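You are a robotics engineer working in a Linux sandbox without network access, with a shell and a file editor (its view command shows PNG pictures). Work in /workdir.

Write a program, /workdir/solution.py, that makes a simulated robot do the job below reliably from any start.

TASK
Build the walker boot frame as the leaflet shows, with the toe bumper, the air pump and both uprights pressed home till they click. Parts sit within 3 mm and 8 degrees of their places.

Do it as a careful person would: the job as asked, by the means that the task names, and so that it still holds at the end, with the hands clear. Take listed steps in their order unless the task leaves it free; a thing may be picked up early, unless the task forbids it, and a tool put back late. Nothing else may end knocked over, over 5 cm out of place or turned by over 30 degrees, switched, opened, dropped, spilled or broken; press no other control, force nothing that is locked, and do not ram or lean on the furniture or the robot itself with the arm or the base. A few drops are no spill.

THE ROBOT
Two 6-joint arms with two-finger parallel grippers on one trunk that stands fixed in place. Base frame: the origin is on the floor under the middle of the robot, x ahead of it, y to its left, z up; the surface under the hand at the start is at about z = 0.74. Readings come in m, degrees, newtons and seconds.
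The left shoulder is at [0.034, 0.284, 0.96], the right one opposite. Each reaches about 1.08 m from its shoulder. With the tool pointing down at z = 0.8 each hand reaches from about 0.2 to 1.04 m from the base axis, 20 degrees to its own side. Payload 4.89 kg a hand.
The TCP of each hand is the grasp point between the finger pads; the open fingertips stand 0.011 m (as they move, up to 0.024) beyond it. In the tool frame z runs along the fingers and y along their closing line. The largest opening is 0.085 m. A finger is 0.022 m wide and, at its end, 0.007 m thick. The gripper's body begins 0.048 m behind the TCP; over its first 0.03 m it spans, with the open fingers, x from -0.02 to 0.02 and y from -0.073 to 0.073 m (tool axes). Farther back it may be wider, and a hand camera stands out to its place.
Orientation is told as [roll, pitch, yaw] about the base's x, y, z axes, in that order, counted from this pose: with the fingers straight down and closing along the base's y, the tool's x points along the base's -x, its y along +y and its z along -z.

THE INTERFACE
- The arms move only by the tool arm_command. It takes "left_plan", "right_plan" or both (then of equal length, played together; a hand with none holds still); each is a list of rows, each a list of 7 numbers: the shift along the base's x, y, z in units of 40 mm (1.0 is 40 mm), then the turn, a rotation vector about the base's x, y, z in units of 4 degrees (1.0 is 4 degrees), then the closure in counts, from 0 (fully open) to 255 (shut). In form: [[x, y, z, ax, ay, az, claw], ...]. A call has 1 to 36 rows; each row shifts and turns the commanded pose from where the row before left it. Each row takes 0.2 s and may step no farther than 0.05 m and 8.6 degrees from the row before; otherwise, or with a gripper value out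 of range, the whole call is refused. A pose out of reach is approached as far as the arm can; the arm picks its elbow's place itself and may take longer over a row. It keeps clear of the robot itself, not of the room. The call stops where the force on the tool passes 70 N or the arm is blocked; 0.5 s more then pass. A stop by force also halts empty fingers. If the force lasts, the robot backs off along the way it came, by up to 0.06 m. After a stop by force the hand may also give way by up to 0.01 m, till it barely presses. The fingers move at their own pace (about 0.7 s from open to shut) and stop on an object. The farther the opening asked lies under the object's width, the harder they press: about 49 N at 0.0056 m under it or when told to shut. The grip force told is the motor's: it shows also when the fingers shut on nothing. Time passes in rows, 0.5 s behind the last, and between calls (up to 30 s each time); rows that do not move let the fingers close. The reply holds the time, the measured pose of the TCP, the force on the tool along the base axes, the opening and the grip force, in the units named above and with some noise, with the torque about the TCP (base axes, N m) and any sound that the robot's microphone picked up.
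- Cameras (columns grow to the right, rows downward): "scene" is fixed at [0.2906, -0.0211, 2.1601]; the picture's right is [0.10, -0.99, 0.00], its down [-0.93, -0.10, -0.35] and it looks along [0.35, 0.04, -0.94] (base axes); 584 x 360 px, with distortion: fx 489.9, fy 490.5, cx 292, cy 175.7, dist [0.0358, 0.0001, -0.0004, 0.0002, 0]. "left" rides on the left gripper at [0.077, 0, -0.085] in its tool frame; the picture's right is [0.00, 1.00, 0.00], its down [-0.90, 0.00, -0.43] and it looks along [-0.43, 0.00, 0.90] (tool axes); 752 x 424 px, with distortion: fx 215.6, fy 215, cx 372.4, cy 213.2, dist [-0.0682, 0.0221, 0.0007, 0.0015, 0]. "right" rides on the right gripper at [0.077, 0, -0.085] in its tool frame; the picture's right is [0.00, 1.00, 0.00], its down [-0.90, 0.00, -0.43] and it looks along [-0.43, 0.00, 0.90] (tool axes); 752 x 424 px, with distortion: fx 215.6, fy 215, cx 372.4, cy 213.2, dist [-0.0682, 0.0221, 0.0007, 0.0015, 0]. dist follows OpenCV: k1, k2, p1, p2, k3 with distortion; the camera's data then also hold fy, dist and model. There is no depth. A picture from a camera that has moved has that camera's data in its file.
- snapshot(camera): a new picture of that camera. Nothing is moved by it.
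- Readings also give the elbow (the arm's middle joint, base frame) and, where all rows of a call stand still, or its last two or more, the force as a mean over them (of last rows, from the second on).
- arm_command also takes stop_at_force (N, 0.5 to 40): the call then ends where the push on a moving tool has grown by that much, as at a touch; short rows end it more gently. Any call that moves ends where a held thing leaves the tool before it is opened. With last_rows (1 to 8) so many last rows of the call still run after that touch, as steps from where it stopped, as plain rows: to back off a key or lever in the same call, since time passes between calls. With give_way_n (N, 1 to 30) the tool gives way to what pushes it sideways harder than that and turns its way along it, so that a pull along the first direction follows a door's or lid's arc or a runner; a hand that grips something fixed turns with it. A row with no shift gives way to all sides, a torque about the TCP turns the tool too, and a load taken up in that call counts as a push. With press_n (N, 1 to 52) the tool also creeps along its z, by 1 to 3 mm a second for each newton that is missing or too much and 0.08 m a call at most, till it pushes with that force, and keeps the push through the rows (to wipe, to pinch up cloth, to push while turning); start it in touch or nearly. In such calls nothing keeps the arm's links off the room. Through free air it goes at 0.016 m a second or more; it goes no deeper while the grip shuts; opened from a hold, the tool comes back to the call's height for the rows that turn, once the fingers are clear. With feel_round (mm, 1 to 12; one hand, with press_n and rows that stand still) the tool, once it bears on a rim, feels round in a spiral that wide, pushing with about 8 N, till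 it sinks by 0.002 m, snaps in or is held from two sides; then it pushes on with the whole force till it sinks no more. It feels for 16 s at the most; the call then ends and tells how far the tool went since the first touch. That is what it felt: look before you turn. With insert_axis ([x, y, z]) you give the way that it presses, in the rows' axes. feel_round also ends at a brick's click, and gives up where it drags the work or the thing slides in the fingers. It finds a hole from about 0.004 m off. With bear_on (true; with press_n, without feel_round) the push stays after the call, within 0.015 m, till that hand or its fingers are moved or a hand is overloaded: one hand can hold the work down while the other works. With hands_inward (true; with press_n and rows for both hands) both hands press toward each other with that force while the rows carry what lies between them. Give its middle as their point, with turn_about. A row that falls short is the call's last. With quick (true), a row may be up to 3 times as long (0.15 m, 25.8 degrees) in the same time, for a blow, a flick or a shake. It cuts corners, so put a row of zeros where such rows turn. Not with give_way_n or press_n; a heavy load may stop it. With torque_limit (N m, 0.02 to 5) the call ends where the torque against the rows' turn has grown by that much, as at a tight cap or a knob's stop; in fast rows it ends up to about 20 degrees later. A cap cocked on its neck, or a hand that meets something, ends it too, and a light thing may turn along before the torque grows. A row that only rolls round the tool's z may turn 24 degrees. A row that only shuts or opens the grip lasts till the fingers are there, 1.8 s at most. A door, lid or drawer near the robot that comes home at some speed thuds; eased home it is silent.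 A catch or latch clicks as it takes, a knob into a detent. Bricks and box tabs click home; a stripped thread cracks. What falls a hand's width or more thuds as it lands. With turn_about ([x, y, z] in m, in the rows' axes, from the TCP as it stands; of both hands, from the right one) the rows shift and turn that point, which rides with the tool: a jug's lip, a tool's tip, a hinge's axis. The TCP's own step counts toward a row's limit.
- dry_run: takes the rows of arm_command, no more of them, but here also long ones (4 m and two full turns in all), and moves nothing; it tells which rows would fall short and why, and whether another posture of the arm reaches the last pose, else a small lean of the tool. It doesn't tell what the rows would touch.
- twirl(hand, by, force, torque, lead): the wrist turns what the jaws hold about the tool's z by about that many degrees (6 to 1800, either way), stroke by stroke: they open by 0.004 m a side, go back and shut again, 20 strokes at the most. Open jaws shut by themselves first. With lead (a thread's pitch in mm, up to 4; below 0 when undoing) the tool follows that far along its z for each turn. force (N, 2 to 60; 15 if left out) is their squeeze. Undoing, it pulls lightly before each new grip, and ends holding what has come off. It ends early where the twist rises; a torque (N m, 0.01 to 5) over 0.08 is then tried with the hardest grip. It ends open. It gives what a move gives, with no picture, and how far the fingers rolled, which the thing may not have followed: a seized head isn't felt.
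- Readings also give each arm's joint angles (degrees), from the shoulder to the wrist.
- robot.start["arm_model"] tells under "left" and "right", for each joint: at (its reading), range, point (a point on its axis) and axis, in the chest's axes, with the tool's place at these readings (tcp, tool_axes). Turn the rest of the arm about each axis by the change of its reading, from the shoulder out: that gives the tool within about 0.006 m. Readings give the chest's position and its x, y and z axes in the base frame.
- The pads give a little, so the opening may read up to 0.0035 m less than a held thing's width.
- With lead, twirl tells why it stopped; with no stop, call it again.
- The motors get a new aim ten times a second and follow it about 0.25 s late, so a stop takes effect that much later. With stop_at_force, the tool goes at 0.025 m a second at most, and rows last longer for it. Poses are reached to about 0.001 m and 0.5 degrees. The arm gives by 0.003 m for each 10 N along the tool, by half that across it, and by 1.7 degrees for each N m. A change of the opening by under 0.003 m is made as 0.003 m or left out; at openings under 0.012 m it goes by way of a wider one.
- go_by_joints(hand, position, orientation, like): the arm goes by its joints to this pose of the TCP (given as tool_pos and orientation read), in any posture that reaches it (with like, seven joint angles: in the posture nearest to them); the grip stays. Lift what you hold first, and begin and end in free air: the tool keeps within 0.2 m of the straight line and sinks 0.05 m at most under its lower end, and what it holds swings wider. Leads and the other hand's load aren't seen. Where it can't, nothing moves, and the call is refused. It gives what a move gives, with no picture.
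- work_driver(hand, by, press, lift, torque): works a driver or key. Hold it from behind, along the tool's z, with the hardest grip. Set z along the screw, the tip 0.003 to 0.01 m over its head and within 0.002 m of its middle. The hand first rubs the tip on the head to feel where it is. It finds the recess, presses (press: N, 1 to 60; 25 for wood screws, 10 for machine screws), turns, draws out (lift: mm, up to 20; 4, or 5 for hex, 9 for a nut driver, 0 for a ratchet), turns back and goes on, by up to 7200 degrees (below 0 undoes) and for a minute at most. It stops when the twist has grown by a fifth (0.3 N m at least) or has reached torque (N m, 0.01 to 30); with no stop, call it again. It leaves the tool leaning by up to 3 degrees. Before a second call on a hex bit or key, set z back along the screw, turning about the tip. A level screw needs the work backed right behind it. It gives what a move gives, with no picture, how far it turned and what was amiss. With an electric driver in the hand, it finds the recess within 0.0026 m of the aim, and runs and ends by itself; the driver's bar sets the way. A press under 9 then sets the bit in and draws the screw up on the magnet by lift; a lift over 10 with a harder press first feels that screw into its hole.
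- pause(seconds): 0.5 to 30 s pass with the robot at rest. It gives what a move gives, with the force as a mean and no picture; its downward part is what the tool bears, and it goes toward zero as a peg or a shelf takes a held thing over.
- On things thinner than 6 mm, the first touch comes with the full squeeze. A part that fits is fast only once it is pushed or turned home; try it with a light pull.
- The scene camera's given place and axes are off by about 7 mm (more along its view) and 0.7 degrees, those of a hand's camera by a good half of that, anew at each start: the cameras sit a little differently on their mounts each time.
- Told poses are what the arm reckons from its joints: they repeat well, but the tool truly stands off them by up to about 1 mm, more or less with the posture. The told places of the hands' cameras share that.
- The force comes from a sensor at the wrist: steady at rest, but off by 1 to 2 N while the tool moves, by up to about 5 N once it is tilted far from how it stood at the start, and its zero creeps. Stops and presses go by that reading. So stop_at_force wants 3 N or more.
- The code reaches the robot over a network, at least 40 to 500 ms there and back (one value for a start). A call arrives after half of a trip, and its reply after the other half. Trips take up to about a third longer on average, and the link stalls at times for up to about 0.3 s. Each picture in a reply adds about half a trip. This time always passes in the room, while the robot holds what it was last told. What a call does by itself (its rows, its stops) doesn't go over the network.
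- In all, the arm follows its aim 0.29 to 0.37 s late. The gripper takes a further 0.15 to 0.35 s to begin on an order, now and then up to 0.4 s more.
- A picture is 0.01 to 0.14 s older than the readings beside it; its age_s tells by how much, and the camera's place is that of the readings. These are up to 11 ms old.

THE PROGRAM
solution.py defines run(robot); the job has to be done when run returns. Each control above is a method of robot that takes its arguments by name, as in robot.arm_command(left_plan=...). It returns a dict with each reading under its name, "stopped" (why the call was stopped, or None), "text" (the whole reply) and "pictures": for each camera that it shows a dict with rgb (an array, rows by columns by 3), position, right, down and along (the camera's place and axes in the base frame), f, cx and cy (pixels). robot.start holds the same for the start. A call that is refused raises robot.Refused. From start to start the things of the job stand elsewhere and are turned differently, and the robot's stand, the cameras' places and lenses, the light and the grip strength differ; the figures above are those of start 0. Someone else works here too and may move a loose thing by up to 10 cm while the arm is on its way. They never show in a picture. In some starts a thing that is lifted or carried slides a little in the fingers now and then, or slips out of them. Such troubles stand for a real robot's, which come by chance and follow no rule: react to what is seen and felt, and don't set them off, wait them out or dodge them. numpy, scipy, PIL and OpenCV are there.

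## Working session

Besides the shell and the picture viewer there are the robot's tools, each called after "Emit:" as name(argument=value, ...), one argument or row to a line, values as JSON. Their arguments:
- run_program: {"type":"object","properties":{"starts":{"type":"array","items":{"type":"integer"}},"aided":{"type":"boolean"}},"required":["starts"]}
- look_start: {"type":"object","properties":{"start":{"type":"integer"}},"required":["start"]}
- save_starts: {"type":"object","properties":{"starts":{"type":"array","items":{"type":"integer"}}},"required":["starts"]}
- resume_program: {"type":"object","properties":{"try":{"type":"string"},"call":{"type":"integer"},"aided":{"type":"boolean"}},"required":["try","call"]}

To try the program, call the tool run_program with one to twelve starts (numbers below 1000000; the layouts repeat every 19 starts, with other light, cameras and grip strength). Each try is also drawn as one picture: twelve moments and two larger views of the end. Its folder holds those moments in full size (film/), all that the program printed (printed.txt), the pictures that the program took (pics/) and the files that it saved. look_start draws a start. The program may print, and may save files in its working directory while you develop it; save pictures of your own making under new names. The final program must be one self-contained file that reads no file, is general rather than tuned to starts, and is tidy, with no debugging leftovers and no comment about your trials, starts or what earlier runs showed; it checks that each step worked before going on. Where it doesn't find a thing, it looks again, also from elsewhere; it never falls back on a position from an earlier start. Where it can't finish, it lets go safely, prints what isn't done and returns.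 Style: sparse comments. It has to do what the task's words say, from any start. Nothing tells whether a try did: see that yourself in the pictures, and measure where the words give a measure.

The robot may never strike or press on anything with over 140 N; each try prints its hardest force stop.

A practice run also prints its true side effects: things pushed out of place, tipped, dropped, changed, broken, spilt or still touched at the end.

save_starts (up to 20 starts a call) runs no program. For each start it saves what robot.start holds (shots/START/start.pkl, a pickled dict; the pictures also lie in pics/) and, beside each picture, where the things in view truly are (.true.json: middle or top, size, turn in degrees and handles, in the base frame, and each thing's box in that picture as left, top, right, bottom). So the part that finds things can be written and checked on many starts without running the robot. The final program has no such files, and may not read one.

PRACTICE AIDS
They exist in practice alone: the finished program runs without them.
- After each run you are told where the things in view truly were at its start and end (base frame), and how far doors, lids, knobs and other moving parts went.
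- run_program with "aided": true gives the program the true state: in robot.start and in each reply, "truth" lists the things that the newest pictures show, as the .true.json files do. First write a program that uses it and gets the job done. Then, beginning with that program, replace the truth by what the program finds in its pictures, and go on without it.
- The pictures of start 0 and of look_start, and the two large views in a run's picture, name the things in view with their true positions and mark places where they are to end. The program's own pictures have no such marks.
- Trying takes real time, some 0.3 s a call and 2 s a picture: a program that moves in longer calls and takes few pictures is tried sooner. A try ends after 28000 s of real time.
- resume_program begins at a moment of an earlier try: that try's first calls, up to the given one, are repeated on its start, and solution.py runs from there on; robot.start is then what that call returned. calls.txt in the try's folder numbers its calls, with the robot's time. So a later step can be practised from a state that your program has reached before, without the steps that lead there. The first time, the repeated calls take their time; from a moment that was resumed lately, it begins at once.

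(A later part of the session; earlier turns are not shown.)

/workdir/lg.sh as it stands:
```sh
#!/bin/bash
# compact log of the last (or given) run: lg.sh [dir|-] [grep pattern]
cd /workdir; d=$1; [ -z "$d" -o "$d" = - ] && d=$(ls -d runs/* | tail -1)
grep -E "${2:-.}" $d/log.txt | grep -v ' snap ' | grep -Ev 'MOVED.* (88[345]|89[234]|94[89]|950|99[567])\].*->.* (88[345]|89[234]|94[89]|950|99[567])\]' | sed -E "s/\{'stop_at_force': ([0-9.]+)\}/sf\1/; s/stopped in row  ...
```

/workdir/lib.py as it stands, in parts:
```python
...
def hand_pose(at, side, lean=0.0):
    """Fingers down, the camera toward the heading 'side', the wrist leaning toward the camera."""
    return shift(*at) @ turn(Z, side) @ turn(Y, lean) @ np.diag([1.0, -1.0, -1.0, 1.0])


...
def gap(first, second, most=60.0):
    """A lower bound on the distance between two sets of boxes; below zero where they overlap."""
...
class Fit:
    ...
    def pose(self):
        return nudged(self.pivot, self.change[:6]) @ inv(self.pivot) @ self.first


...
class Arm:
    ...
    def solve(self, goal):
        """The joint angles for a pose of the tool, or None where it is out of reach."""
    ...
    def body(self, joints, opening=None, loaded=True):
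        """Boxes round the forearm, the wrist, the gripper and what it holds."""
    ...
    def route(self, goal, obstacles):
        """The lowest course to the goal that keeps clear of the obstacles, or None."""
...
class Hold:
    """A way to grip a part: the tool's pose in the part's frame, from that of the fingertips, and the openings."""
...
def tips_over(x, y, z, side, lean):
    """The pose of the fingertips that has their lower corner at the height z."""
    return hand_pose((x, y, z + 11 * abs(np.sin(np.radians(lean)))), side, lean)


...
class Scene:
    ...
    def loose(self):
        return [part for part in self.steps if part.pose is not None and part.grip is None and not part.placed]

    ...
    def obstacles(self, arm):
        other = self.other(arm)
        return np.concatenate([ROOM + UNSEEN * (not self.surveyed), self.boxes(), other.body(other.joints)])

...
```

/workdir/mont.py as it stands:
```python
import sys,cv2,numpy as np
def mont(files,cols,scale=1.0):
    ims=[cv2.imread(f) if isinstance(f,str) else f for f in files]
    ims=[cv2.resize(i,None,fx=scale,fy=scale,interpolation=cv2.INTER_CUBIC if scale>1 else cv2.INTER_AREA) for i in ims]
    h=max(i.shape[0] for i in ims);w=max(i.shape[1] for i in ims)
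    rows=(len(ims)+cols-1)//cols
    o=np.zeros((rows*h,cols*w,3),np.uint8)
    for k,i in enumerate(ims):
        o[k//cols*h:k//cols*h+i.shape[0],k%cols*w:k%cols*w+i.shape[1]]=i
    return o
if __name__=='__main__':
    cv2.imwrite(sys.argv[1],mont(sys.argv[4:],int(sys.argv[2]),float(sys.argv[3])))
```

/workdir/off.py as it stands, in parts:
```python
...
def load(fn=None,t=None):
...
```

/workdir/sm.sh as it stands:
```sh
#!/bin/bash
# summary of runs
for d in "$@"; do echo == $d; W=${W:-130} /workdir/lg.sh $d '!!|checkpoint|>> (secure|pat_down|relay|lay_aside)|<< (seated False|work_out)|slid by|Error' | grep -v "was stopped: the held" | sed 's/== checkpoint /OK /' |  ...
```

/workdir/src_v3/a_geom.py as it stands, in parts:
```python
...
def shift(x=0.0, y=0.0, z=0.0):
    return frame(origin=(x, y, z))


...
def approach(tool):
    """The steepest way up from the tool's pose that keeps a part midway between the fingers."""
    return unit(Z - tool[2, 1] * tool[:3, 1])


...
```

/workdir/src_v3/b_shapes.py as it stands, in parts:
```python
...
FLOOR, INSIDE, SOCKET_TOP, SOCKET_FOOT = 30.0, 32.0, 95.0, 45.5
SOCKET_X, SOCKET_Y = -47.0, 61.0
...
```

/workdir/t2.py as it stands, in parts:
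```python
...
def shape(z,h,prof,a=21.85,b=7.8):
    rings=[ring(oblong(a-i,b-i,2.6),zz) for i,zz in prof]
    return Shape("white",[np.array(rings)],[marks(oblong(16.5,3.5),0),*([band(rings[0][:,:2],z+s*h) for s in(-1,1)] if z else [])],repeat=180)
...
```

Emit:
run_program(
  starts=[1023,1024,1025,1026,1028,1029,1031,1032],
  aided=true,
)

```text
start 1023: the program ran to its end; ended at 763 s after 480 calls; force stops 0; side effects: none; picture: runs/038_start1023/film.png
truly, at the start (base frame, m): boot shell middle [0.938, 0.084, 0.787], turned -92.0 degrees; foam insole middle [0.736, -0.114, 0.762], turned -91.0 degrees; green heel wedge middle [0.8, 0.406, 0.744], turned -73.0 degrees; yellow heel wedge middle [0.975, 0.44, 0.744], turned -110.0 degrees; red heel wedge middle [0.691, 0.468, 0.744], turned -93.0 degrees; wide strap guide middle [0.675, -0.343, 0.754], turned -86.0 degrees; narrow strap guide middle [0.81, -0.32, 0.754], turned -64.0 degrees; upright tip middle [0.944, -0.226, 0.752], turned -79.0 degrees; wide strap guide middle [0.654, -0.241, 0.754], turned -87.0 degrees; narrow strap guide middle [0.861, -0.35, 0.754], turned -83.0 degrees; upright tip middle [0.854, -0.247, 0.752], turned -73.0 degrees; toe bumper middle [0.87, -0.149, 0.758], turned -121.0 degrees; air pump middle [0.906, 0.301, 0.757], turned -71.0 degrees; boot upright middle [0.702, 0.167, 0.761], turned -1.0 degrees; boot upright middle [0.778, 0.166, 0.761], turned -1.0 degrees; boot parts board middle [0.738, 0.019, 0.749], turned -91.0 degrees
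truly, at the end (base frame, m): boot shell middle [0.905, 0.08, 0.787], turned -78.0 degrees; foam insole middle [0.905, 0.074, 0.776], turned -79.0 degrees; green heel wedge middle [0.896, 0.122, 0.784], turned -78.0 degrees; yellow heel wedge middle [0.892, 0.135, 0.793], turned -78.0 degrees; red heel wedge middle [0.89, 0.148, 0.802], turned -79.0 degrees; wide strap guide middle [0.955, 0.138, 0.884], turned -78.0 degrees; narrow strap guide middle [0.955, 0.138, 0.949], turned -78.0 degrees; upright tip middle [0.836, 0.112, 0.996], turned 102.0 degrees; wide strap guide middle [0.836, 0.112, 0.884], turned -78.0 degrees; narrow strap guide middle [0.835, 0.113, 0.949], turned 102.0 degrees; upright tip middle [0.955, 0.138, 0.996], turned 102.0 degrees; toe bumper middle [0.935, -0.065, 0.79], turned -78.0 degrees; air pump middle [0.874, 0.223, 0.817], turned 180.0 degrees; boot upright middle [0.835, 0.113, 0.893], turned -78.0 degrees; boot upright middle [0.955, 0.138, 0.892], turned -78.0 degrees
missing []

start 1024: the program ran to its end; ended at 1652 s after 1172 calls; force stops 0; side effects: none; picture: runs/038_start1024/film.png
truly, at the start (base frame, m): boot shell middle [0.925, 0.034, 0.787], turned -94.0 degrees; foam insole middle [0.729, -0.084, 0.762], turned -86.0 degrees; green heel wedge middle [0.784, 0.439, 0.744], turned -96.0 degrees; yellow heel wedge middle [0.937, 0.461, 0.744], turned -125.0 degrees; red heel wedge middle [0.688, 0.436, 0.744], turned -104.0 degrees; wide strap guide middle [0.715, -0.351, 0.754], turned -86.0 degrees; narrow strap guide middle [0.827, -0.258, 0.754], turned -104.0 degrees; upright tip middle [1.017, -0.269, 0.752], turned -75.0 degrees; wide strap guide middle [0.756, -0.347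, 0.754], turned -79.0 degrees; narrow strap guide middle [0.88, -0.315, 0.754], turned -102.0 degrees; upright tip middle [0.974, -0.363, 0.752], turned -101.0 degrees; toe bumper middle [0.925, -0.177, 0.758], turned -98.0 degrees; air pump middle [0.862, 0.296, 0.757], turned -78.0 degrees; boot upright middle [0.671, 0.193, 0.761], turned 4.0 degrees; boot upright middle [0.747, 0.198, 0.761], turned 4.0 degrees; boot parts board middle [0.72, 0.048, 0.749], turned -86.0 degrees
truly, at the end (base frame, m): boot shell middle [0.895, 0.08, 0.787], turned -78.0 degrees; foam insole middle [0.896, 0.074, 0.776], turned -78.0 degrees; green heel wedge middle [0.885, 0.123, 0.784], turned -78.0 degrees; yellow heel wedge middle [0.883, 0.136, 0.793], turned -78.0 degrees; red heel wedge middle [0.881, 0.15, 0.802], turned -78.0 degrees; wide strap guide middle [0.825, 0.113, 0.884], turned -78.0 degrees; narrow strap guide middle [0.944, 0.139, 0.949], turned 102.0 degrees; upright tip middle [1.017, -0.269, 0.752], turned -75.0 degrees; wide strap guide middle [0.945, 0.139, 0.884], turned -78.0 degrees; narrow strap guide middle [0.825, 0.113, 0.949], turned 102.0 degrees; upright tip middle [0.718, 0.057, 0.76], turned -90.0 degrees; toe bumper middle [0.926, -0.064, 0.79], turned -78.0 degrees; air pump middle [0.865, 0.224, 0.817], turned 145.0 degrees; boot upright middle [0.826, 0.113, 0.893], turned -78.0 degrees; boot upright middle [0.945, 0.139, 0.893], turned -78.0 degrees
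STOPPED the far tip could not be put in its place
missing ['far tip', 'near tip']

start 1025: the program ran to its end; ended at 841 s after 475 calls; force stops 0; side effects: none; picture: runs/038_start1025/film.png
truly, at the start (base frame, m): boot shell middle [0.863, 0.067, 0.787], turned -89.0 degrees; foam insole middle [0.705, -0.075, 0.762], turned -89.0 degrees; green heel wedge middle [0.82, 0.439, 0.744], turned -90.0 degrees; yellow heel wedge middle [0.936, 0.333, 0.744], turned -58.0 degrees; red heel wedge middle [0.711, 0.42, 0.744], turned -70.0 degrees; wide strap guide middle [0.695, -0.318, 0.754], turned -96.0 degrees; narrow strap guide middle [0.82, -0.346, 0.754], turned -100.0 degrees; upright tip middle [0.933, -0.273, 0.752], turned -65.0 degrees; wide strap guide middle [0.773, -0.327, 0.754], turned -85.0 degrees; narrow strap guide middle [0.885, -0.342, 0.754], turned -100.0 degrees; upright tip middle [0.943, -0.394, 0.752], turned -109.0 degrees; toe bumper middle [0.839, -0.219, 0.758], turned -120.0 degrees; air pump middle [1.036, 0.307, 0.757], turned -60.0 degrees; boot upright middle [0.662, 0.205, 0.761], turned 1.0 degrees; boot upright middle [0.738, 0.206, 0.761], turned 1.0 degrees; boot parts board middle [0.702, 0.058, 0.749], turned -89.0 degrees
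truly, at the end (base frame, m): boot shell middle [0.895, 0.081, 0.787], turned -78.0 degrees; foam insole middle [0.896, 0.075, 0.776], turned -78.0 degrees; green heel wedge middle [0.886, 0.124, 0.784], turned -78.0 degrees; yellow heel wedge middle [0.884, 0.137, 0.793], turned -78.0 degrees; red heel wedge middle [0.881, 0.15, 0.802], turned -78.0 degrees; wide strap guide middle [0.946, 0.14, 0.884], turned -78.0 degrees; narrow strap guide middle [0.945, 0.139, 0.949], turned 102.0 degrees; upright tip middle [0.946, 0.14, 0.996], turned 102.0 degrees; wide strap guide middle [0.827, 0.114, 0.884], turned -78.0 degrees; narrow strap guide middle [0.827, 0.114, 0.949], turned 102.0 degrees; upright tip middle [0.827, 0.114, 0.996], turned 102.0 degrees; toe bumper middle [0.926, -0.063, 0.79], turned -78.0 degrees; air pump middle [0.865, 0.225, 0.817], turned -137.0 degrees; boot upright middle [0.826, 0.114, 0.893], turned -78.0 degrees; boot upright middle [0.946, 0.14, 0.893], turned -78.0 degrees
missing []

start 1026: the program ran to its end; ended at 498 s after 257 calls; force stops 0; side effects: none; picture: runs/038_start1026/film.png
truly, at the start (base frame, m): boot shell middle [0.902, 0.089, 0.787], turned -94.0 degrees; foam insole middle [0.726, -0.091, 0.762], turned -91.0 degrees; green heel wedge middle [0.802, 0.469, 0.744], turned -98.0 degrees; yellow heel wedge middle [0.906, 0.406, 0.744], turned -115.0 degrees; red heel wedge middle [0.688, 0.439, 0.744], turned -67.0 degrees; wide strap guide middle [0.683, -0.346, 0.754], turned -108.0 degrees; narrow strap guide middle [0.793, -0.314, 0.754], turned -74.0 degrees; upright tip middle [0.961, -0.21, 0.752], turned -101.0 degrees; wide strap guide middle [0.74, -0.333,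 0.754], turned -92.0 degrees; narrow strap guide middle [0.852, -0.345, 0.754], turned -102.0 degrees; upright tip middle [0.932, -0.364, 0.752], turned -125.0 degrees; toe bumper middle [0.884, -0.169, 0.758], turned -96.0 degrees; air pump middle [1.047, 0.268, 0.757], turned -98.0 degrees; boot upright middle [0.695, 0.19, 0.761], turned -1.0 degrees; boot upright middle [0.771, 0.188, 0.761], turned -1.0 degrees; boot parts board middle [0.73, 0.042, 0.749], turned -91.0 degrees
truly, at the end (base frame, m): boot shell middle [0.894, 0.082, 0.787], turned -78.0 degrees; foam insole middle [0.896, 0.075, 0.776], turned -78.0 degrees; green heel wedge middle [0.884, 0.125, 0.784], turned -78.0 degrees; yellow heel wedge middle [0.882, 0.137, 0.793], turned -78.0 degrees; red heel wedge middle [0.88, 0.15, 0.802], turned -78.0 degrees; wide strap guide middle [0.683, -0.346, 0.754], turned -108.0 degrees; narrow strap guide middle [0.793, -0.314, 0.754], turned -74.0 degrees; upright tip middle [0.961, -0.21, 0.752], turned -101.0 degrees; wide strap guide middle [0.74, -0.333, 0.754], turned -92.0 degrees; narrow strap guide middle [0.852, -0.345, 0.754], turned -102.0 degrees; upright tip middle [0.932, -0.364, 0.752], turned -125.0 degrees; toe bumper middle [0.873, -0.1, 0.758], turned -103.0 degrees; air pump middle [0.863, 0.225, 0.817], turned -174.0 degrees; boot upright middle [0.695, 0.19, 0.761], turned -1.0 degrees; boot upright middle [0.771, 0.188, 0.761], turned -1.0 degrees
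STOPPED the bumper could not be put in its place
missing ['bumper', 'far upright', 'near upright', 'far wide guide', 'near wide guide', 'far narrow guide', 'near narrow guide', 'far tip', 'near tip']

start 1028: the program ran to its end; ended at 925 s after 510 calls; force stops 0; side effects: none; picture: runs/038_start1028/film.png
truly, at the start (base frame, m): boot shell middle [0.888, 0.07, 0.787], turned -85.0 degrees; foam insole middle [0.719, -0.108, 0.762], turned -91.0 degrees; green heel wedge middle [0.804, 0.437, 0.744], turned -89.0 degrees; yellow heel wedge middle [1.026, 0.404, 0.744], turned -54.0 degrees; red heel wedge middle [0.681, 0.468, 0.744], turned -101.0 degrees; wide strap guide middle [0.712, -0.363, 0.754], turned -82.0 degrees; narrow strap guide middle [0.828, -0.346, 0.754], turned -85.0 degrees; upright tip middle [0.985, -0.232, 0.752], turned -55.0 degrees; wide strap guide middle [0.773, -0.295, 0.754], turned -95.0 degrees; narrow strap guide middle [0.898, -0.355, 0.754], turned -96.0 degrees; upright tip middle [0.988, -0.314, 0.752], turned -103.0 degrees; toe bumper middle [0.887, -0.138, 0.758], turned -84.0 degrees; air pump middle [0.958, 0.3, 0.757], turned -100.0 degrees; boot upright middle [0.685, 0.173, 0.761], turned -1.0 degrees; boot upright middle [0.761, 0.172, 0.761], turned -1.0 degrees; boot parts board middle [0.721, 0.025, 0.749], turned -91.0 degrees
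truly, at the end (base frame, m): boot shell middle [0.895, 0.081, 0.787], turned -78.0 degrees; foam insole middle [0.896, 0.074, 0.776], turned -78.0 degrees; green heel wedge middle [0.886, 0.123, 0.784], turned -78.0 degrees; yellow heel wedge middle [0.883, 0.136, 0.793], turned -78.0 degrees; red heel wedge middle [0.881, 0.149, 0.802], turned -78.0 degrees; wide strap guide middle [0.945, 0.139, 0.884], turned -78.0 degrees; narrow strap guide middle [0.945, 0.138, 0.949], turned 102.0 degrees; upright tip middle [0.945, 0.139, 0.996], turned 102.0 degrees; wide strap guide middle [0.826, 0.114, 0.884], turned -78.0 degrees; narrow strap guide middle [0.826, 0.113, 0.949], turned 103.0 degrees; upright tip middle [0.826, 0.113, 0.996], turned 103.0 degrees; toe bumper middle [0.926, -0.064, 0.79], turned -78.0 degrees; air pump middle [0.864, 0.224, 0.817], turned -178.0 degrees; boot upright middle [0.826, 0.113, 0.892], turned -78.0 degrees; boot upright middle [0.945, 0.139, 0.893], turned -78.0 degrees
missing []

start 1029: the program ran to its end; ended at 767 s after 492 calls; force stops 0; side effects: none; picture: runs/038_start1029/film.png
truly, at the start (base frame, m): boot shell middle [0.914, 0.088, 0.787], turned -96.0 degrees; foam insole middle [0.719, -0.113, 0.762], turned -93.0 degrees; green heel wedge middle [0.807, 0.406, 0.744], turned -105.0 degrees; yellow heel wedge middle [0.935, 0.415, 0.744], turned -93.0 degrees; red heel wedge middle [0.705, 0.398, 0.744], turned -109.0 degrees; wide strap guide middle [0.67, -0.322, 0.754], turned -103.0 degrees; narrow strap guide middle [0.83, -0.207, 0.754], turned -83.0 degrees; upright tip middle [0.894, -0.317, 0.752], turned -81.0 degrees; wide strap guide middle [0.754, -0.313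, 0.754], turned -102.0 degrees; narrow strap guide middle [0.833, -0.298, 0.754], turned -59.0 degrees; upright tip middle [0.88, -0.394, 0.752], turned -122.0 degrees; toe bumper middle [0.913, -0.164, 0.758], turned -60.0 degrees; air pump middle [1.084, 0.242, 0.757], turned -104.0 degrees; boot upright middle [0.698, 0.169, 0.761], turned -3.0 degrees; boot upright middle [0.774, 0.164, 0.761], turned -3.0 degrees; boot parts board middle [0.727, 0.019, 0.749], turned -93.0 degrees
truly, at the end (base frame, m): boot shell middle [0.905, 0.082, 0.787], turned -77.0 degrees; foam insole middle [0.906, 0.076, 0.776], turned -77.0 degrees; green heel wedge middle [0.895, 0.125, 0.784], turned -77.0 degrees; yellow heel wedge middle [0.892, 0.138, 0.793], turned -78.0 degrees; red heel wedge middle [0.889, 0.151, 0.802], turned -78.0 degrees; wide strap guide middle [0.836, 0.114, 0.884], turned -77.0 degrees; narrow strap guide middle [0.836, 0.114, 0.949], turned 103.0 degrees; upright tip middle [0.955, 0.141, 0.996], turned 103.0 degrees; wide strap guide middle [0.955, 0.142, 0.884], turned 103.0 degrees; narrow strap guide middle [0.955, 0.142, 0.949], turned -77.0 degrees; upright tip middle [0.836, 0.114, 0.996], turned 104.0 degrees; toe bumper middle [0.938, -0.062, 0.79], turned -77.0 degrees; air pump middle [0.873, 0.225, 0.817], turned 179.0 degrees; boot upright middle [0.954, 0.141, 0.893], turned -77.0 degrees; boot upright middle [0.836, 0.114, 0.892], turned -77.0 degrees
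missing []

start 1031: the program ran to its end; ended at 854 s after 470 calls; force stops 0; side effects: none; picture: runs/038_start1031/film.png
truly, at the start (base frame, m): boot shell middle [0.939, 0.053, 0.787], turned -100.0 degrees; foam insole middle [0.706, -0.113, 0.762], turned -92.0 degrees; green heel wedge middle [0.803, 0.413, 0.744], turned -111.0 degrees; yellow heel wedge middle [0.966, 0.407, 0.744], turned -86.0 degrees; red heel wedge middle [0.689, 0.422, 0.744], turned -95.0 degrees; wide strap guide middle [0.677, -0.304, 0.754], turned -88.0 degrees; narrow strap guide middle [0.831, -0.298, 0.754], turned -101.0 degrees; upright tip middle [1.013, -0.281, 0.752], turned -84.0 degrees; wide strap guide middle [0.758, -0.31, 0.754], turned -89.0 degrees; narrow strap guide middle [0.889, -0.275, 0.754], turned -66.0 degrees; upright tip middle [0.958, -0.372, 0.752], turned -74.0 degrees; toe bumper middle [0.897, -0.185, 0.758], turned -75.0 degrees; air pump middle [0.932, 0.296, 0.757], turned -64.0 degrees; boot upright middle [0.677, 0.169, 0.761], turned -2.0 degrees; boot upright middle [0.753, 0.166, 0.761], turned -2.0 degrees; boot parts board middle [0.71, 0.02, 0.749], turned -92.0 degrees
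truly, at the end (base frame, m): boot shell middle [0.894, 0.08, 0.787], turned -78.0 degrees; foam insole middle [0.895, 0.074, 0.776], turned -78.0 degrees; green heel wedge middle [0.884, 0.123, 0.784], turned -78.0 degrees; yellow heel wedge middle [0.882, 0.136, 0.793], turned -78.0 degrees; red heel wedge middle [0.879, 0.148, 0.802], turned -78.0 degrees; wide strap guide middle [0.825, 0.112, 0.884], turned -78.0 degrees; narrow strap guide middle [0.944, 0.138, 0.949], turned 102.0 degrees; upright tip middle [0.944, 0.138, 0.996], turned 102.0 degrees; wide strap guide middle [0.944, 0.138, 0.884], turned -78.0 degrees; narrow strap guide middle [0.825, 0.112, 0.949], turned 102.0 degrees; upright tip middle [0.825, 0.113, 0.996], turned -78.0 degrees; toe bumper middle [0.925, -0.064, 0.79], turned -78.0 degrees; air pump middle [0.863, 0.223, 0.817], turned -143.0 degrees; boot upright middle [0.825, 0.113, 0.893], turned -78.0 degrees; boot upright middle [0.944, 0.138, 0.893], turned -78.0 degrees
missing []

start 1032: the program ran to its end; ended at 219 s after 114 calls; force stops 0; side effects: none; picture: runs/038_start1032/film.png
truly, at the start (base frame, m): boot shell middle [0.912, 0.071, 0.787], turned -83.0 degrees; foam insole middle [0.712, -0.11, 0.762], turned -93.0 degrees; green heel wedge middle [0.786, 0.425, 0.744], turned -94.0 degrees; yellow heel wedge middle [0.889, 0.452, 0.744], turned -98.0 degrees; red heel wedge middle [0.695, 0.355, 0.744], turned -77.0 degrees; wide strap guide middle [0.703, -0.353, 0.754], turned -109.0 degrees; narrow strap guide middle [0.807, -0.309, 0.754], turned -91.0 degrees; upright tip middle [0.854, -0.238, 0.752], turned -76.0 degrees; wide strap guide middle [0.763, -0.358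, 0.754], turned -78.0 degrees; narrow strap guide middle [0.851, -0.315, 0.754], turned -111.0 degrees; upright tip middle [0.905, -0.295, 0.752], turned -107.0 degrees; toe bumper middle [0.903, -0.15, 0.758], turned -114.0 degrees; air pump middle [1.009, 0.292, 0.757], turned -108.0 degrees; boot upright middle [0.69, 0.172, 0.761], turned -3.0 degrees; boot upright middle [0.766, 0.167, 0.761], turned -3.0 degrees; boot parts board middle [0.72, 0.022, 0.749], turned -93.0 degrees
truly, at the end (base frame, m): boot shell middle [0.998, 0.108, 0.788], turned -81.0 degrees; foam insole middle [0.712, -0.11, 0.762], turned -93.0 degrees; green heel wedge middle [0.786, 0.425, 0.744], turned -94.0 degrees; yellow heel wedge middle [0.889, 0.452, 0.744], turned -98.0 degrees; red heel wedge middle [0.695, 0.355, 0.744], turned -77.0 degrees; wide strap guide middle [0.703, -0.353, 0.754], turned -109.0 degrees; narrow strap guide middle [0.807, -0.309, 0.754], turned -91.0 degrees; upright tip middle [0.854, -0.238, 0.752], turned -76.0 degrees; wide strap guide middle [0.763, -0.358, 0.754], turned -78.0 degrees; narrow strap guide middle [0.851, -0.315, 0.754], turned -111.0 degrees; upright tip middle [0.905, -0.295, 0.752], turned -107.0 degrees; toe bumper middle [0.903, -0.15, 0.758], turned -114.0 degrees; air pump middle [1.009, 0.292, 0.757], turned -108.0 degrees; boot upright middle [0.69, 0.172, 0.761], turned -3.0 degrees; boot upright middle [0.766, 0.167, 0.761], turned -3.0 degrees
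STOPPED the shell could not be put in its place
missing ['insole', 'green wedge', 'yellow wedge', 'red wedge', 'pump', 'bumper', 'far upright', 'near upright', 'far wide guide', 'near wide guide', 'far narrow guide', 'near narrow guide', 'far tip', 'near tip']
```

```bash
cd /workdir && N=22 ./sm.sh runs/038_start1032 runs/038_start1026; N=70 ./sm.sh runs/038_start1024 | tail -48 | cut -c1-110
```

```text
== runs/038_start1032
OK stock call 44
!! Trouble: the shell is not where it was.
!! Trouble: the left arm finds no free way.
!! STOPPED the shell could not be put in its place
== runs/038_start1026
OK stock call 44
OK shell call 57
OK insole call 79
OK green wedge call 101
OK yellow wedge call 122
OK red wedge call 143
OK pump call 185
!! Trouble: the bumper is not where it was.
<< work_out [872.2 -99.0 740.3][0 0 -101.4] sup0.77 n468
>> relay bumper 
!! Trouble: there is no way to take the bumper.
<< work_out [872.4 -98.0 740.3][0 0 -103.1] sup0.84 n427
>> relay bumper 
!! Trouble: there is no way to take the bumper.
<< work_out [872.3 -97.9 740.3][0 0 -103.1] sup0.83 n437
>> relay bumper 
!! Trouble: there is no way to take the bumper.
<< work_out [872.4 -97.9 740.2][0 0 -103.1] sup0.83 n441
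>> relay bumper 
!! Trouble: there is no way to take the bumper.
!! STOPPED the bumper could not be put in its place
== runs/038_start1024
OK stock call 44
OK shell call 57
OK insole call 79
OK green wedge call 100
OK yellow wedge call 121
OK red wedge call 142
OK pump call 179
OK bumper call 214
OK far upright call 243
OK near upright call 270
>> relay far wide guide 
OK far wide guide call 310
OK near wide guide call 337
>> relay far narrow guide 
OK far narrow guide call 375
>> relay near narrow guide 
OK near narrow guide call 413
>> relay far tip 
!! Trouble: the left arm was stopped: stopped in row 13 (left hand): the held thing left the tool; the command
<< work_out [794.8 99.2 747.0][90.0 0 118.2] sup0.58 n516
>> relay far tip 
 slid by [-0.1 7.8 4.8 2.5 1.1 -1.7]
!! Trouble: the far tip does not go on.
>> lay_aside left
!! Trouble: the far tip does not go on.
>> lay_aside left
!! Trouble: the far tip does not go on.
>> lay_aside left
!! Trouble: the far tip does not go on.
>> lay_aside left
!! Trouble: the far tip does not go on.
>> lay_aside left
!! Trouble: the far tip does not go on.
>> lay_aside left
 slid by [-3.4 -0.1 -0.8 0 -1.0 0.3]
!! Trouble: the far tip does not go on.
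!! STOPPED the far tip could not be put in its place
>> lay_aside left
```

```bash
cd /workdir && n=$(grep -n 'checkpoint stock' runs/038_start1032/log.txt | cut -d: -f1); sed -n "$n,\$p" runs/038_start1032/log.txt | grep -v ' snap ' | grep -v MOVED | sed -E "s/ T\[[^]]*\]//; s/ +/ /g" | cut -c1-150 | head -40
```

```text
== checkpoint stock call 44
>> shell_place 
<< shell_place [895.0 80.0 740.0][0.0 0.0 -78.0]
>> pick left shell [-47.0 -61.0 97.4][180.0 0.0 180.0] 
#45 t115.8 L n20 [147.4 244.2 -11.1][-8 33 -140] c138 -> [846.4 108.4 887.4] F[-0.3 0.6 -0.2] w39.3 g0.0 
 truth AT boot shell [998.0 108.0 788.0] -81/0
 fit[refit] shell v[46] sup0.11 n415 tinge-0.28 d[-1.04 0.06 0.43 0.11 0.03 -1.72 0.00] [911.4 69.7 740.4][-0.0 0.1 -84.9]
!! Trouble: the shell is not where it was.
>> recover 
#47 t116.9 L n1 [0.0 0.0 30.0][0 0 0] c138 -> [846.2 108.6 917.2] F[-0.1 0.6 -0.1] w39.3 g0.0 
>> check_shell 
#48 t120.2 L n13 [-6.4 -52.2 165.1][-6 -11 93] c75 -> [840.2 56.3 1083.1] F[0.9 0.3 0.0] w60.3 g0.0 
#50 t123.0 L n10 [35.8 76.3 -0.5][-1 1 -70] c75 -> [876.0 133.0 1081.9] F[0.1 0.4 -0.5] w60.3 g0.0 
 fit[refit] shell v[49, 51] sup0.13 n960 tinge-0.30 d[-0.58 -1.26 0.27 0.01 -0.01 0.20 0.00] [911.8 68.3 740.3][0.0 0.0 -83.0]
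>> locate shell 
#52 t126.2 L n9 [3.6 -63.7 -138.1][1 -1 60] c75 -> [879.9 68.9 944.0] F[0.4 0.0 0.0] w60.3 g0.0 
 find shell v[53] [998.1 106.5 739.4][-0.0 -0.1 -80.7]
>> shell_place 
<< shell_place [895.0 80.0 740.0][0.0 0.0 -78.0]
>> pick left shell [-47.0 -61.0 97.4][180.0 0.0 180.0] 
!! Trouble: the left arm finds no free way.
>> recover 
#54 t128.4 L n1 [0.0 0.0 30.0][0 0 0] c138 -> [879.1 69.0 973.9] F[0.4 0.3 -0.4] w39.3 g0.1 
>> check_shell 
#55 t129.7 L n3 [-2.9 16.0 90.6][1 -10 10] c75 -> [876.8 84.8 1064.0] F[0.1 -0.3 -0.7] w60.3 g0.1 
#57 t132.5 L n10 [59.7 128.5 0.4][-4 2 -70] c75 -> [936.5 213.5 1065.3] F[0.0 0.4 -1.0] w60.3 g0.0 
 fit[refit] shell v[56, 58] sup0.72 n997 tinge0.79 d[-0.49 -0.13 -0.26 -0.31 0.10 0.06 0.00] [997.5 106.3 739.7][-0.2 -0.3 -80.6]
>> shell_place 
<< shell_place [895.0 80.0 740.0][0.0 0.0 -78.0]
>> pick left shell [-47.0 -61.0 97.4][180.0 0.0 180.0] 
!! Trouble: the left arm finds no free way.
>> recover 
#59 t134.4 L n1 [0.0 0.0 30.0][0 0 0] c138 -> [935.9 213.4 1094.5] F[0.1 0.0 -1.0] w39.3 g0.2 
>> check_shell 
#60 t137.2 L n10 [-60.0 -128.8 -28.8][4 -1 70] c75 -> [876.6 84.6 1065.8] F[0.9 -0.2 -1.1] w60.3 g0.1 
#62 t139.9 L n10 [59.3 128.6 -1.0][-4 2 -70] c75 -> [935.3 213.2 1064.8] F[-0.5 -0.3 -0.5] w60.3 g0.1 
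 fit[refit] shell v[61, 63] sup0.72 n996 tinge0.81 d[0.51 -0.29 -0.74 -0.21 -0.09 -0.07 0.00] [998.2 106.0 739.3][0.1 -0.2 -80.7]
>> shell_place 
<< shell_place [895.0 80.0 740.0][0.0 0.0 -78.0]
>> pick left shell [-47.0 -61.0 97.4][180.0 0.0 180.0] 
```

```bash
cd /workdir && cat > /tmp/t.py <<'EOF'
import sys; sys.path.insert(0,'/workdir')
import off; from lib import *
j=off.load('runs/038_start1032/crash.pkl'); a=j.left
print(j.shell.pose[:3,3], SOCKET_X,SOCKET_Y,SOCKET_TOP,SOCKET_FOOT,INSIDE)
for dx in (-80,-40,-20,0,20,40):
  for arm in j.arms:
    row=[]
    for lean in (-40,-30,-20,0,15,30,45):
        hold=Hold(tips_over(SOCKET_X,-SOCKET_Y,73,180,lean),18.9,spare=10); T=shift(dx)@j.shell.pose@hold.tool
        row.append(''.join('x' if arm.solve(shift(*h*approach(T))@T) is not None else '.' for h in (0,25,50)))
    print(dx,arm.name,T[:3,3].round(),row)
EOF
python /tmp/t.py; sed -n '/def hand_pose/,/^def /p;/def approach/,/^def /p' src/a_geom.py; sed -n '/def shell_shape/,/^def /p' src/b_shapes.py
```

```text
[998.1 106.1 739.4] -47.0 61.0 95.0 45.5 32.0
-80 left [847. 160. 837.] ['...', 'x..', 'xxx', 'xxx', 'xxx', 'xxx', 'xxx']
-80 right [847. 160. 837.] ['xxx', '...', '...', '...', '...', '...', '...']
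-40 left [887. 160. 837.] ['...', '...', '...', 'xxx', 'xxx', 'xxx', 'xxx']
-40 right [887. 160. 837.] ['...', '...', '...', '...', '...', '...', '...']
-20 left [907. 160. 837.] ['...', '...', '...', 'xxx', 'xxx', 'xxx', 'xxx']
-20 right [907. 160. 837.] ['...', '...', '...', '...', '...', '...', '...']
0 left [927. 160. 837.] ['...', '...', '...', '...', 'xxx', 'xxx', 'xxx']
0 right [927. 160. 837.] ['...', '...', '...', '...', '...', '...', '...']
20 left [947. 160. 837.] ['...', '...', '...', '...', 'xxx', 'xxx', 'xxx']
20 right [947. 160. 837.] ['...', '...', '...', '...', '...', '...', '...']
40 left [967. 160. 837.] ['...', '...', '...', '...', '...', 'xxx', 'xxx']
40 right [967. 160. 837.] ['...', '...', '...', '...', '...', '...', '...']
def hand_pose(at, side, lean=0.0):
    """Fingers down, the camera toward the heading 'side', the wrist leaning toward the camera."""
    return shift(*at) @ turn(Z, side) @ turn(Y, lean) @ np.diag([1.0, -1.0, -1.0, 1.0])


def approach(tool):
def approach(tool):
    """The steepest way up from the tool's pose that keeps a part midway between the fingers."""
    return unit(Z - tool[2, 1] * tool[:3, 1])


def box(x, y, z):
def shell_shape():
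    side = [(116, 57.3, 46), (100, 57.9, 47.5), (75, 57.2, 49.8), (45, 55.7, 53), (15, 54.3, 55.9),
            (-15, 52.9, 60.2), (-45, 51.7, 64.2), (-75, 50.1, 68.6)]
    radii = np.array([50.4, 50.9, 51.4, 51.7, 51.9, 52.0])[:, None]
    outer = np.vstack([side, ring(arc(0, 1, 105, 180, 6) * radii - [75, 0], 70.3)])
    inner = outer - np.vstack([np.tile(5.1 * Y, (8, 1)), ring(arc(0, 5.1, 105, 180, 6), 0)])
    rim = np.vstack([mirrored(outer), mirrored(inner)[::-1]])
    wall = prism(rim[:, :2], FLOOR, rim[:, 2])
    toe = [(163.3, 0), (161.5, 20), (156, 34.5), (147, 45.5), (135, 52.5), (122, 56)]
    sole = prism(mirrored(np.vstack([toe, outer[:, :2]])), 8, FLOOR)
    sockets = [prism(oblong(29, 9.4, 2.5, (SOCKET_X, y)), 0, SOCKET_TOP) for y in (-SOCKET_Y, SOCKET_Y)]
    boss = prism(arc(-143.9, 19.8), 20, BOSS_TOP)
    pins = [prism(arc(x, 3), 34, 62) for x in (PEG_X, PEG_X + 30)] + [prism(arc(NIPPLE_X, 3.9), 61, 68)]
    lines = [edges(wall, 4, False, False), marks(arc(-143.9, 19.8, 50, 310, 20), BOSS_TOP, closed=False),
             marks(np.vstack([np.array(toe[:0:-1]) * [1, -1], toe]), FLOOR, 4, False)]
    lines += [pin[abs(pin[:, 5]) > 0.9] for pin in map(edges, pins)]
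    boxes = [box((-124, 150), (-50, 50), (0, FLOOR - 1)), box((-163, -127), (-18, 18), (20, BOSS_TOP - 1)),
             box((-127, -123), (-20, 20), (FLOOR, 69))]
    for s in (-1, 1):
        lines += [marks(oblong(22.6, 3.65, 0, (SOCKET_X, s * SOCKET_Y)), SOCKET_TOP),
                  marks(oblong(29, 9.4, 2.5, (SOCKET_X, s * SOCKET_Y)), SOCKET_TOP)]
        boxes += [box((-75.5, -18.5), (s * 52, s * 70), (0, SOCKET_TOP - 0.5)),
                  box((-18, 50), (s * 49, s * 54), (FLOOR, 52)), box((50, 116), (s * 52, s * 57), (FLOOR, 46)),
                  box((-108, -76), (s * 42, s * 47), (FLOOR, 68)), box((-121, -108), (s * 20, s * 38), (FLOOR, 68))]
    return Shape("grey", [sole, wall, boss, *sockets], lines=lines, boxes=boxes)


def peg_holes(top):
```

```bash
cd /workdir && cat src/b_shapes.py | sed -n 1,75p
```

```text
# ---------------------------------------------------------------- the parts

def mirrored(half):
    """A closed outline from its half on the +y side, given from +x to -x."""
    half = np.array(half, float)
    return np.vstack([half, (half[half[:, 1] > 1e-6] * [1, -1, 1][:half.shape[1]])[::-1]])


def arc(x, radius, start=0, end=360, count=20):
    angles = np.radians(np.linspace(start, end, count, endpoint=end - start < 360))
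    return np.c_[x + radius * np.cos(angles), radius * np.sin(angles)]


def oblong(a, b, cut=0.0, at=(0, 0)):
    half = [(a, b - cut), (a - cut, b), (cut - a, b), (-a, b - cut)] if cut else [(a, b), (-a, b)]
    return mirrored(half) + at


def ring(outline, z):
    return np.c_[outline, np.broadcast_to(z, len(outline))]


def prism(outline, bottom, top):
    return np.array([ring(outline, bottom), ring(outline, top)])


def samples(a, b, first, second, widths, spacing):
    """Points along an edge: place, direction, both faces' normals, both faces' widths."""
    count = max(1, round(norm(b - a) / spacing))
    places = a + (np.arange(count)[:, None] + 0.5) / count * (b - a)
    return np.c_[places, np.tile(np.r_[unit(b - a), first, second, widths], (count, 1))]


def edges(rings, spacing=3.0, foot=True, sides=True):
    """The edges of a solid that is given as stacked outlines."""
    ahead = np.roll(rings, -1, 1)
    rise = np.diff(rings + ahead, axis=0) / 2
    flat = np.ones((1, rings.shape[1], 1))
    normals = np.concatenate([flat * -Z, unit(np.cross((ahead - rings)[:-1], rise)), flat * Z])
    widths = np.concatenate([flat[..., 0] * 50, norm(rise, axis=2), flat[..., 0] * 50])
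    lengths = norm(ahead - rings, axis=2)
    found = []
    for j, i in np.ndindex(rings.shape[:2]):
        if j or foot:
            found.append(samples(rings[j, i], ahead[j, i], *normals[j:j + 2, i], widths[j:j + 2, i], spacing))
        if j and sides:
            found.append(samples(rings[j - 1, i], rings[j, i], *normals[j, [i - 1, i]],
                                 lengths[j, [i - 1, i]], spacing))
    return np.vstack(found)


def marks(outline, z, spacing=3.0, closed=True):
    """Edges that show whenever their face does, such as a hole's rim. At z = 0 that face is the underside."""
    points, face = ring(outline, z), Z if z else -Z
    pairs = list(zip(points, np.roll(points, -1, 0)))
    return np.vstack([samples(a, b, face, face, (0, 0), spacing) for a, b in pairs[:None if closed else -1]])


def band(outline, z):
    """A line that runs round the sides."""
    points = ring(outline, z)
    return np.vstack([samples(a, b, *[unit(np.cross(b - a, Z))] * 2, (0, 0), 3)
                      for a, b in zip(points, np.roll(points, -1, 0))])


class Shape:
    """A kind of part: its solids, the colour of the first, the edges it shows and the boxes it fills."""

    def __init__(self, colour, solids, extra=(), lines=None, boxes=None, repeat=360):
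        self.colour, self.solids, self.repeat = colour, solids, repeat
        self.edges = np.vstack([*(map(edges, solids) if lines is None else lines), *extra])
        bounds = [box(*zip(solid.min((0, 1)), solid.max((0, 1)))) for solid in solids]
        self.boxes = np.array(bounds if boxes is None else boxes)
        self.points = np.vstack([solid.reshape(-1, 3) for solid in solids])
        self.middle = (self.points.min(0) + self.points.max(0)) / 2
```

```bash
cd /workdir && cat > /tmp/t.py <<'EOF'
import sys; sys.path.insert(0,'/workdir')
import off; from lib import *
j=off.load('runs/038_start1032/crash.pkl'); a=j.left
print(a.limits.T)
hold=Hold(hand_pose((SOCKET_X,-SOCKET_Y,73),180),18.9,spare=10)
for dx in (-120,-80,-40,-20,0,20,40):
    T=shift(dx)@j.shell.pose@hold.tool
    print(dx,T[:3,3],[a.solve(shift(z=h)@T) for h in (0,50)])
T=shift(z=50)@j.shell.pose@hold.tool
q=a.solve(T); O=j.obstacles(a)
if q is not None: print([round(gap(b[None],O,99)) for b in a.body(q)], a.route(T,O) is None)
EOF
python /tmp/t.py
```

```text
[[-166.  -91.   14.  -62. -166. -171.]
 [ 166.  108.  160.  269.  166.  171.]]
-120 [810.2 142.9 836.7] [array([ 10.5,  50.3,  62.7, 113. ,  89.7, -70.1]), array([ 10.5,  47.6,  59.8, 107.5,  89.7, -70.1])]
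-80 [850.2 142.9 836.7] [array([ 10. ,  56. ,  51.6, 107.7,  89.7, -70.6]), array([ 10. ,  53.7,  48.4, 102.2,  89.7, -70.6])]
-40 [890.2 142.9 836.7] [array([  9.6,  63.2,  37.6, 100.8,  89.7, -71.1]), array([  9.6,  61.6,  33.3,  94.9,  89.7, -71.1])]
-20 [910.2 142.9 836.7] [array([  9.3,  67.9,  28.1,  96. ,  89.7, -71.3]), array([  9.3,  67.2,  22.3,  89.5,  89.7, -71.3])]
0 [930.2 142.9 836.7] [None, None]
20 [950.2 142.9 836.7] [None, None]
40 [970.2 142.9 836.7] [None, None]
```

```bash
cd /workdir && grep -n -m3 -B12 'work_out \[' runs/038_start1026/log.txt | grep -E 'snap|fit\[' | head -8 | cut -c1-120; cat fv.py | head -40; sed -n '/def bumper_shape/,$p' src/b_shapes.py
```

```text
368-   fit[refresh] far narrow guide v[197] sup0.97 n124 tinge0.52 d[0.40 0.05 -0.27 0.03 -0.09 -0.35 -0.00] [791.9 -312
369-   fit[refresh] far tip v[197] sup0.49 n86 tinge0.97 d[-0.61 -1.23 -0.12 0.00 0.02 1.81 -0.00] [931.1 -365.2 739.9][
370-   fit[refresh] far tip v[197] sup0.56 n82 tinge0.99 d[0.85 -0.99 -0.12 0.00 0.01 2.68 -0.00] [962.2 -208.7 739.9][0
372-#199 snap right
374-#201 snap right
376-#203 snap right
378-#205 snap right
401-   fit[refresh] far narrow guide v[214] sup0.96 n119 tinge0.52 d[0.31 0.02 -0.32 0.02 -0.07 -0.42 -0.00] [791.8 -312
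"""fv.py [run|-] size cols n[:name][:raw|full] ...  -> v/a.png with fit overlays"""
import sys,pickle,glob,re,cv2,numpy as np
from lib import *
from mont import mont
import lib
class R: start=pickle.load(open('/workdir/shots/0/start.pkl','rb'))
J=getattr(lib,'Job',Scene)(R); SH={p.name:p.shape for p in J.parts}
def rundir(a): return sorted(glob.glob('/workdir/runs/*'))[-1] if a=='-' else glob.glob('/workdir/runs/'+a+('*' if '_' not in a else ''))[0]
def load(d):
    snaps=[int(l.split()[0][1:]) for l in open(d+'/log.txt') if re.match(r'#\d+ snap',l)]
    files=[f for f in sorted(glob.glob(d+'/pics/*.png'),key=lambda f:int(f.split('/')[-1].split('_')[0])) if not f.split('/')[-1].startswith('000')]
    files=files[len(files)-len(snaps):]
    return dict(zip(snaps,files)),pickle.load(open(d+'/fits.pkl','rb'))
def view(files,r):
    L=Lens(); L.errors=r['errors']; L.tints=list(r['tints'])
    v=View(dict(r['meta'],rgb=cv2.imread(files[r['n']])[:,:,::-1]),L,finger_boxes(85)); v.fingers=r['fingers']; return v
def draw(v,recs,size,raw=False,full=False,pad=14):
    U=np.vstack([v.project(carry(r['pose'],SH[r['name']].points)) for r in recs])
    lo=np.clip(U.min(0)-pad,0,[740,412]).astype(int);hi=np.clip(U.max(0)+pad,lo+10,[752,424]).astype(int)
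    if full: lo,hi=np.array([150,0]),np.array([600,424])
    k=size/max(hi-lo)
    im=cv2.resize(np.ascontiguousarray(v.picture['rgb'][lo[1]:hi[1],lo[0]:hi[0],::-1]),None,fx=k,fy=k,interpolation=cv2.INTER_CUBIC)
    for r in [] if raw else recs:
        pts,px,n,w=trace(v,SH[r['name']],r['pose'],r['blockers'],1.5)
        for u,q,ww in zip(v.project(pts),px,w):
            cv2.circle(im,tuple(np.round((u-lo+.5)*k-.5).astype(int).tolist()),1,(0,0,255) if ww<.4 or norm(u-q)>.8 else (0,255,0),-1)
    return im
if __name__=='__main__':
    d=rundir(sys.argv[1]); files,REC=load(d); ims=[]
    for a in sys.argv[4:]:
        t=a.split(':'); n=int(t[0]); names=[x for x in t[1:] if x not in('raw','full')]
        recs={r['name']:r for r in REC if r['n']==n and (not names or any(x in r['name'] for x in names))}
        if recs: im=draw(view(files,list(recs.values())[0]),list(recs.values()),int(sys.argv[2]),'raw' in t,'full' in t)
        else: im=cv2.imread(files[n]); im=cv2.resize(im,None,fx=int(sys.argv[2])/752,fy=int(sys.argv[2])/752,interpolation=cv2.INTER_AREA)
        cv2.putText(im,str(n),(2,12),0,.45,(0,255,255),1); ims.append(im)
    cv2.imwrite('/workdir/v/a.png',mont(ims,int(sys.argv[3])))
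def bumper_shape():
    outline = mirrored([(16, 0), (14.3, 19.5), (8.5, 33.5), (-0.8, 44), (-15.5, 46.6)])
    rings = [ring(outline, 0), ring(outline, 22), ring(outline * [0.96, 0.985], 34), ring(outline * [0.88, 0.96], 36)]
    return Shape("black", [np.array(rings)], [marks(oblong(3, 14.5, 0, (-3.5, 0)), 0)],
                 boxes=[box((-15.5, 15), (-25, 25), (0, 36)), box((-15.5, 5), (-46, 46), (0, 36))])


def pump_shape():
    slopes = np.radians(np.linspace(-19, 80, 9))
    bulb = np.array([ring(arc(0, 18.9 * np.cos(slope), count=24), 16.3 + 17 * np.sin(slope)) for slope in slopes])
    base = prism(arc(0, 16.2, count=24), 0, 10.8)
    foot = edges(base)
    boxes = [box((-11, 11), (-11, 11), (0, 26)), box((-5, 5), (-5, 5), (0, 32))]
    boxes += [turn(Z, angle) @ box((-17, 17), (-7, 7), (11, 21)) for angle in (0, 45, 90, 135)]
    return Shape("teal", [bulb, base], [marks(arc(0, 4.3, count=12), 0)], [edges(bulb), foot[foot[:, 2] < 10]], boxes, 1)


def board_shape():
    ribs = [box((x - 6, x + 6), (-53, 53), (8, 17.5)) for x in (-200, -100, 75, 186)]
    return Shape("brown navy grey", [prism(oblong(265, 56), 0, 8)], boxes=[box((-265, 265), (-56, 56), (0, 8)), *ribs],
                 repeat=180)


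def leaflet_shape():
    """Known by the foot of its leaning face."""
    foot = np.array([ring(oblong(210, 15), 0), ring(oblong(210, 1, 0, (0, 15)), 50)])
    card = shift(0, -15) @ turn(X, -30) @ box((-210, 210), (0, 60), (0, 306))
    lines = edges(foot, 6)
    return Shape("white", [foot], lines=[lines[(lines[:, 1] < -14.9) | (abs(lines[:, 5]) > 0.5)]], boxes=[card])
```

```bash
cd /workdir && python fv.py 038_start1026 500 2 197 199 && cat > /tmp/t.py <<'EOF'
import sys; sys.path.insert(0,'/workdir')
import off; from lib import *
j=off.load('runs/038_start1026/crash.pkl'); p=j.bumper
print(p.pose[:3,3], gap(p.pose@p.shape.boxes,j.shell.pose@j.shell.shape.boxes,99))
for o in j.loose(): print(o.name, round(gap(p.pose@p.shape.boxes,o.pose@o.shape.boxes,99)),end='; ')
EOF
python /tmp/t.py
```

```text
[872.4 -97.9 740.2] 7.273120898003157
bumper -30; far upright 99; near upright 99; far wide guide 99; near wide guide 99; far narrow guide 99; near narrow guide 99; far tip 99; near tip 63; 
```

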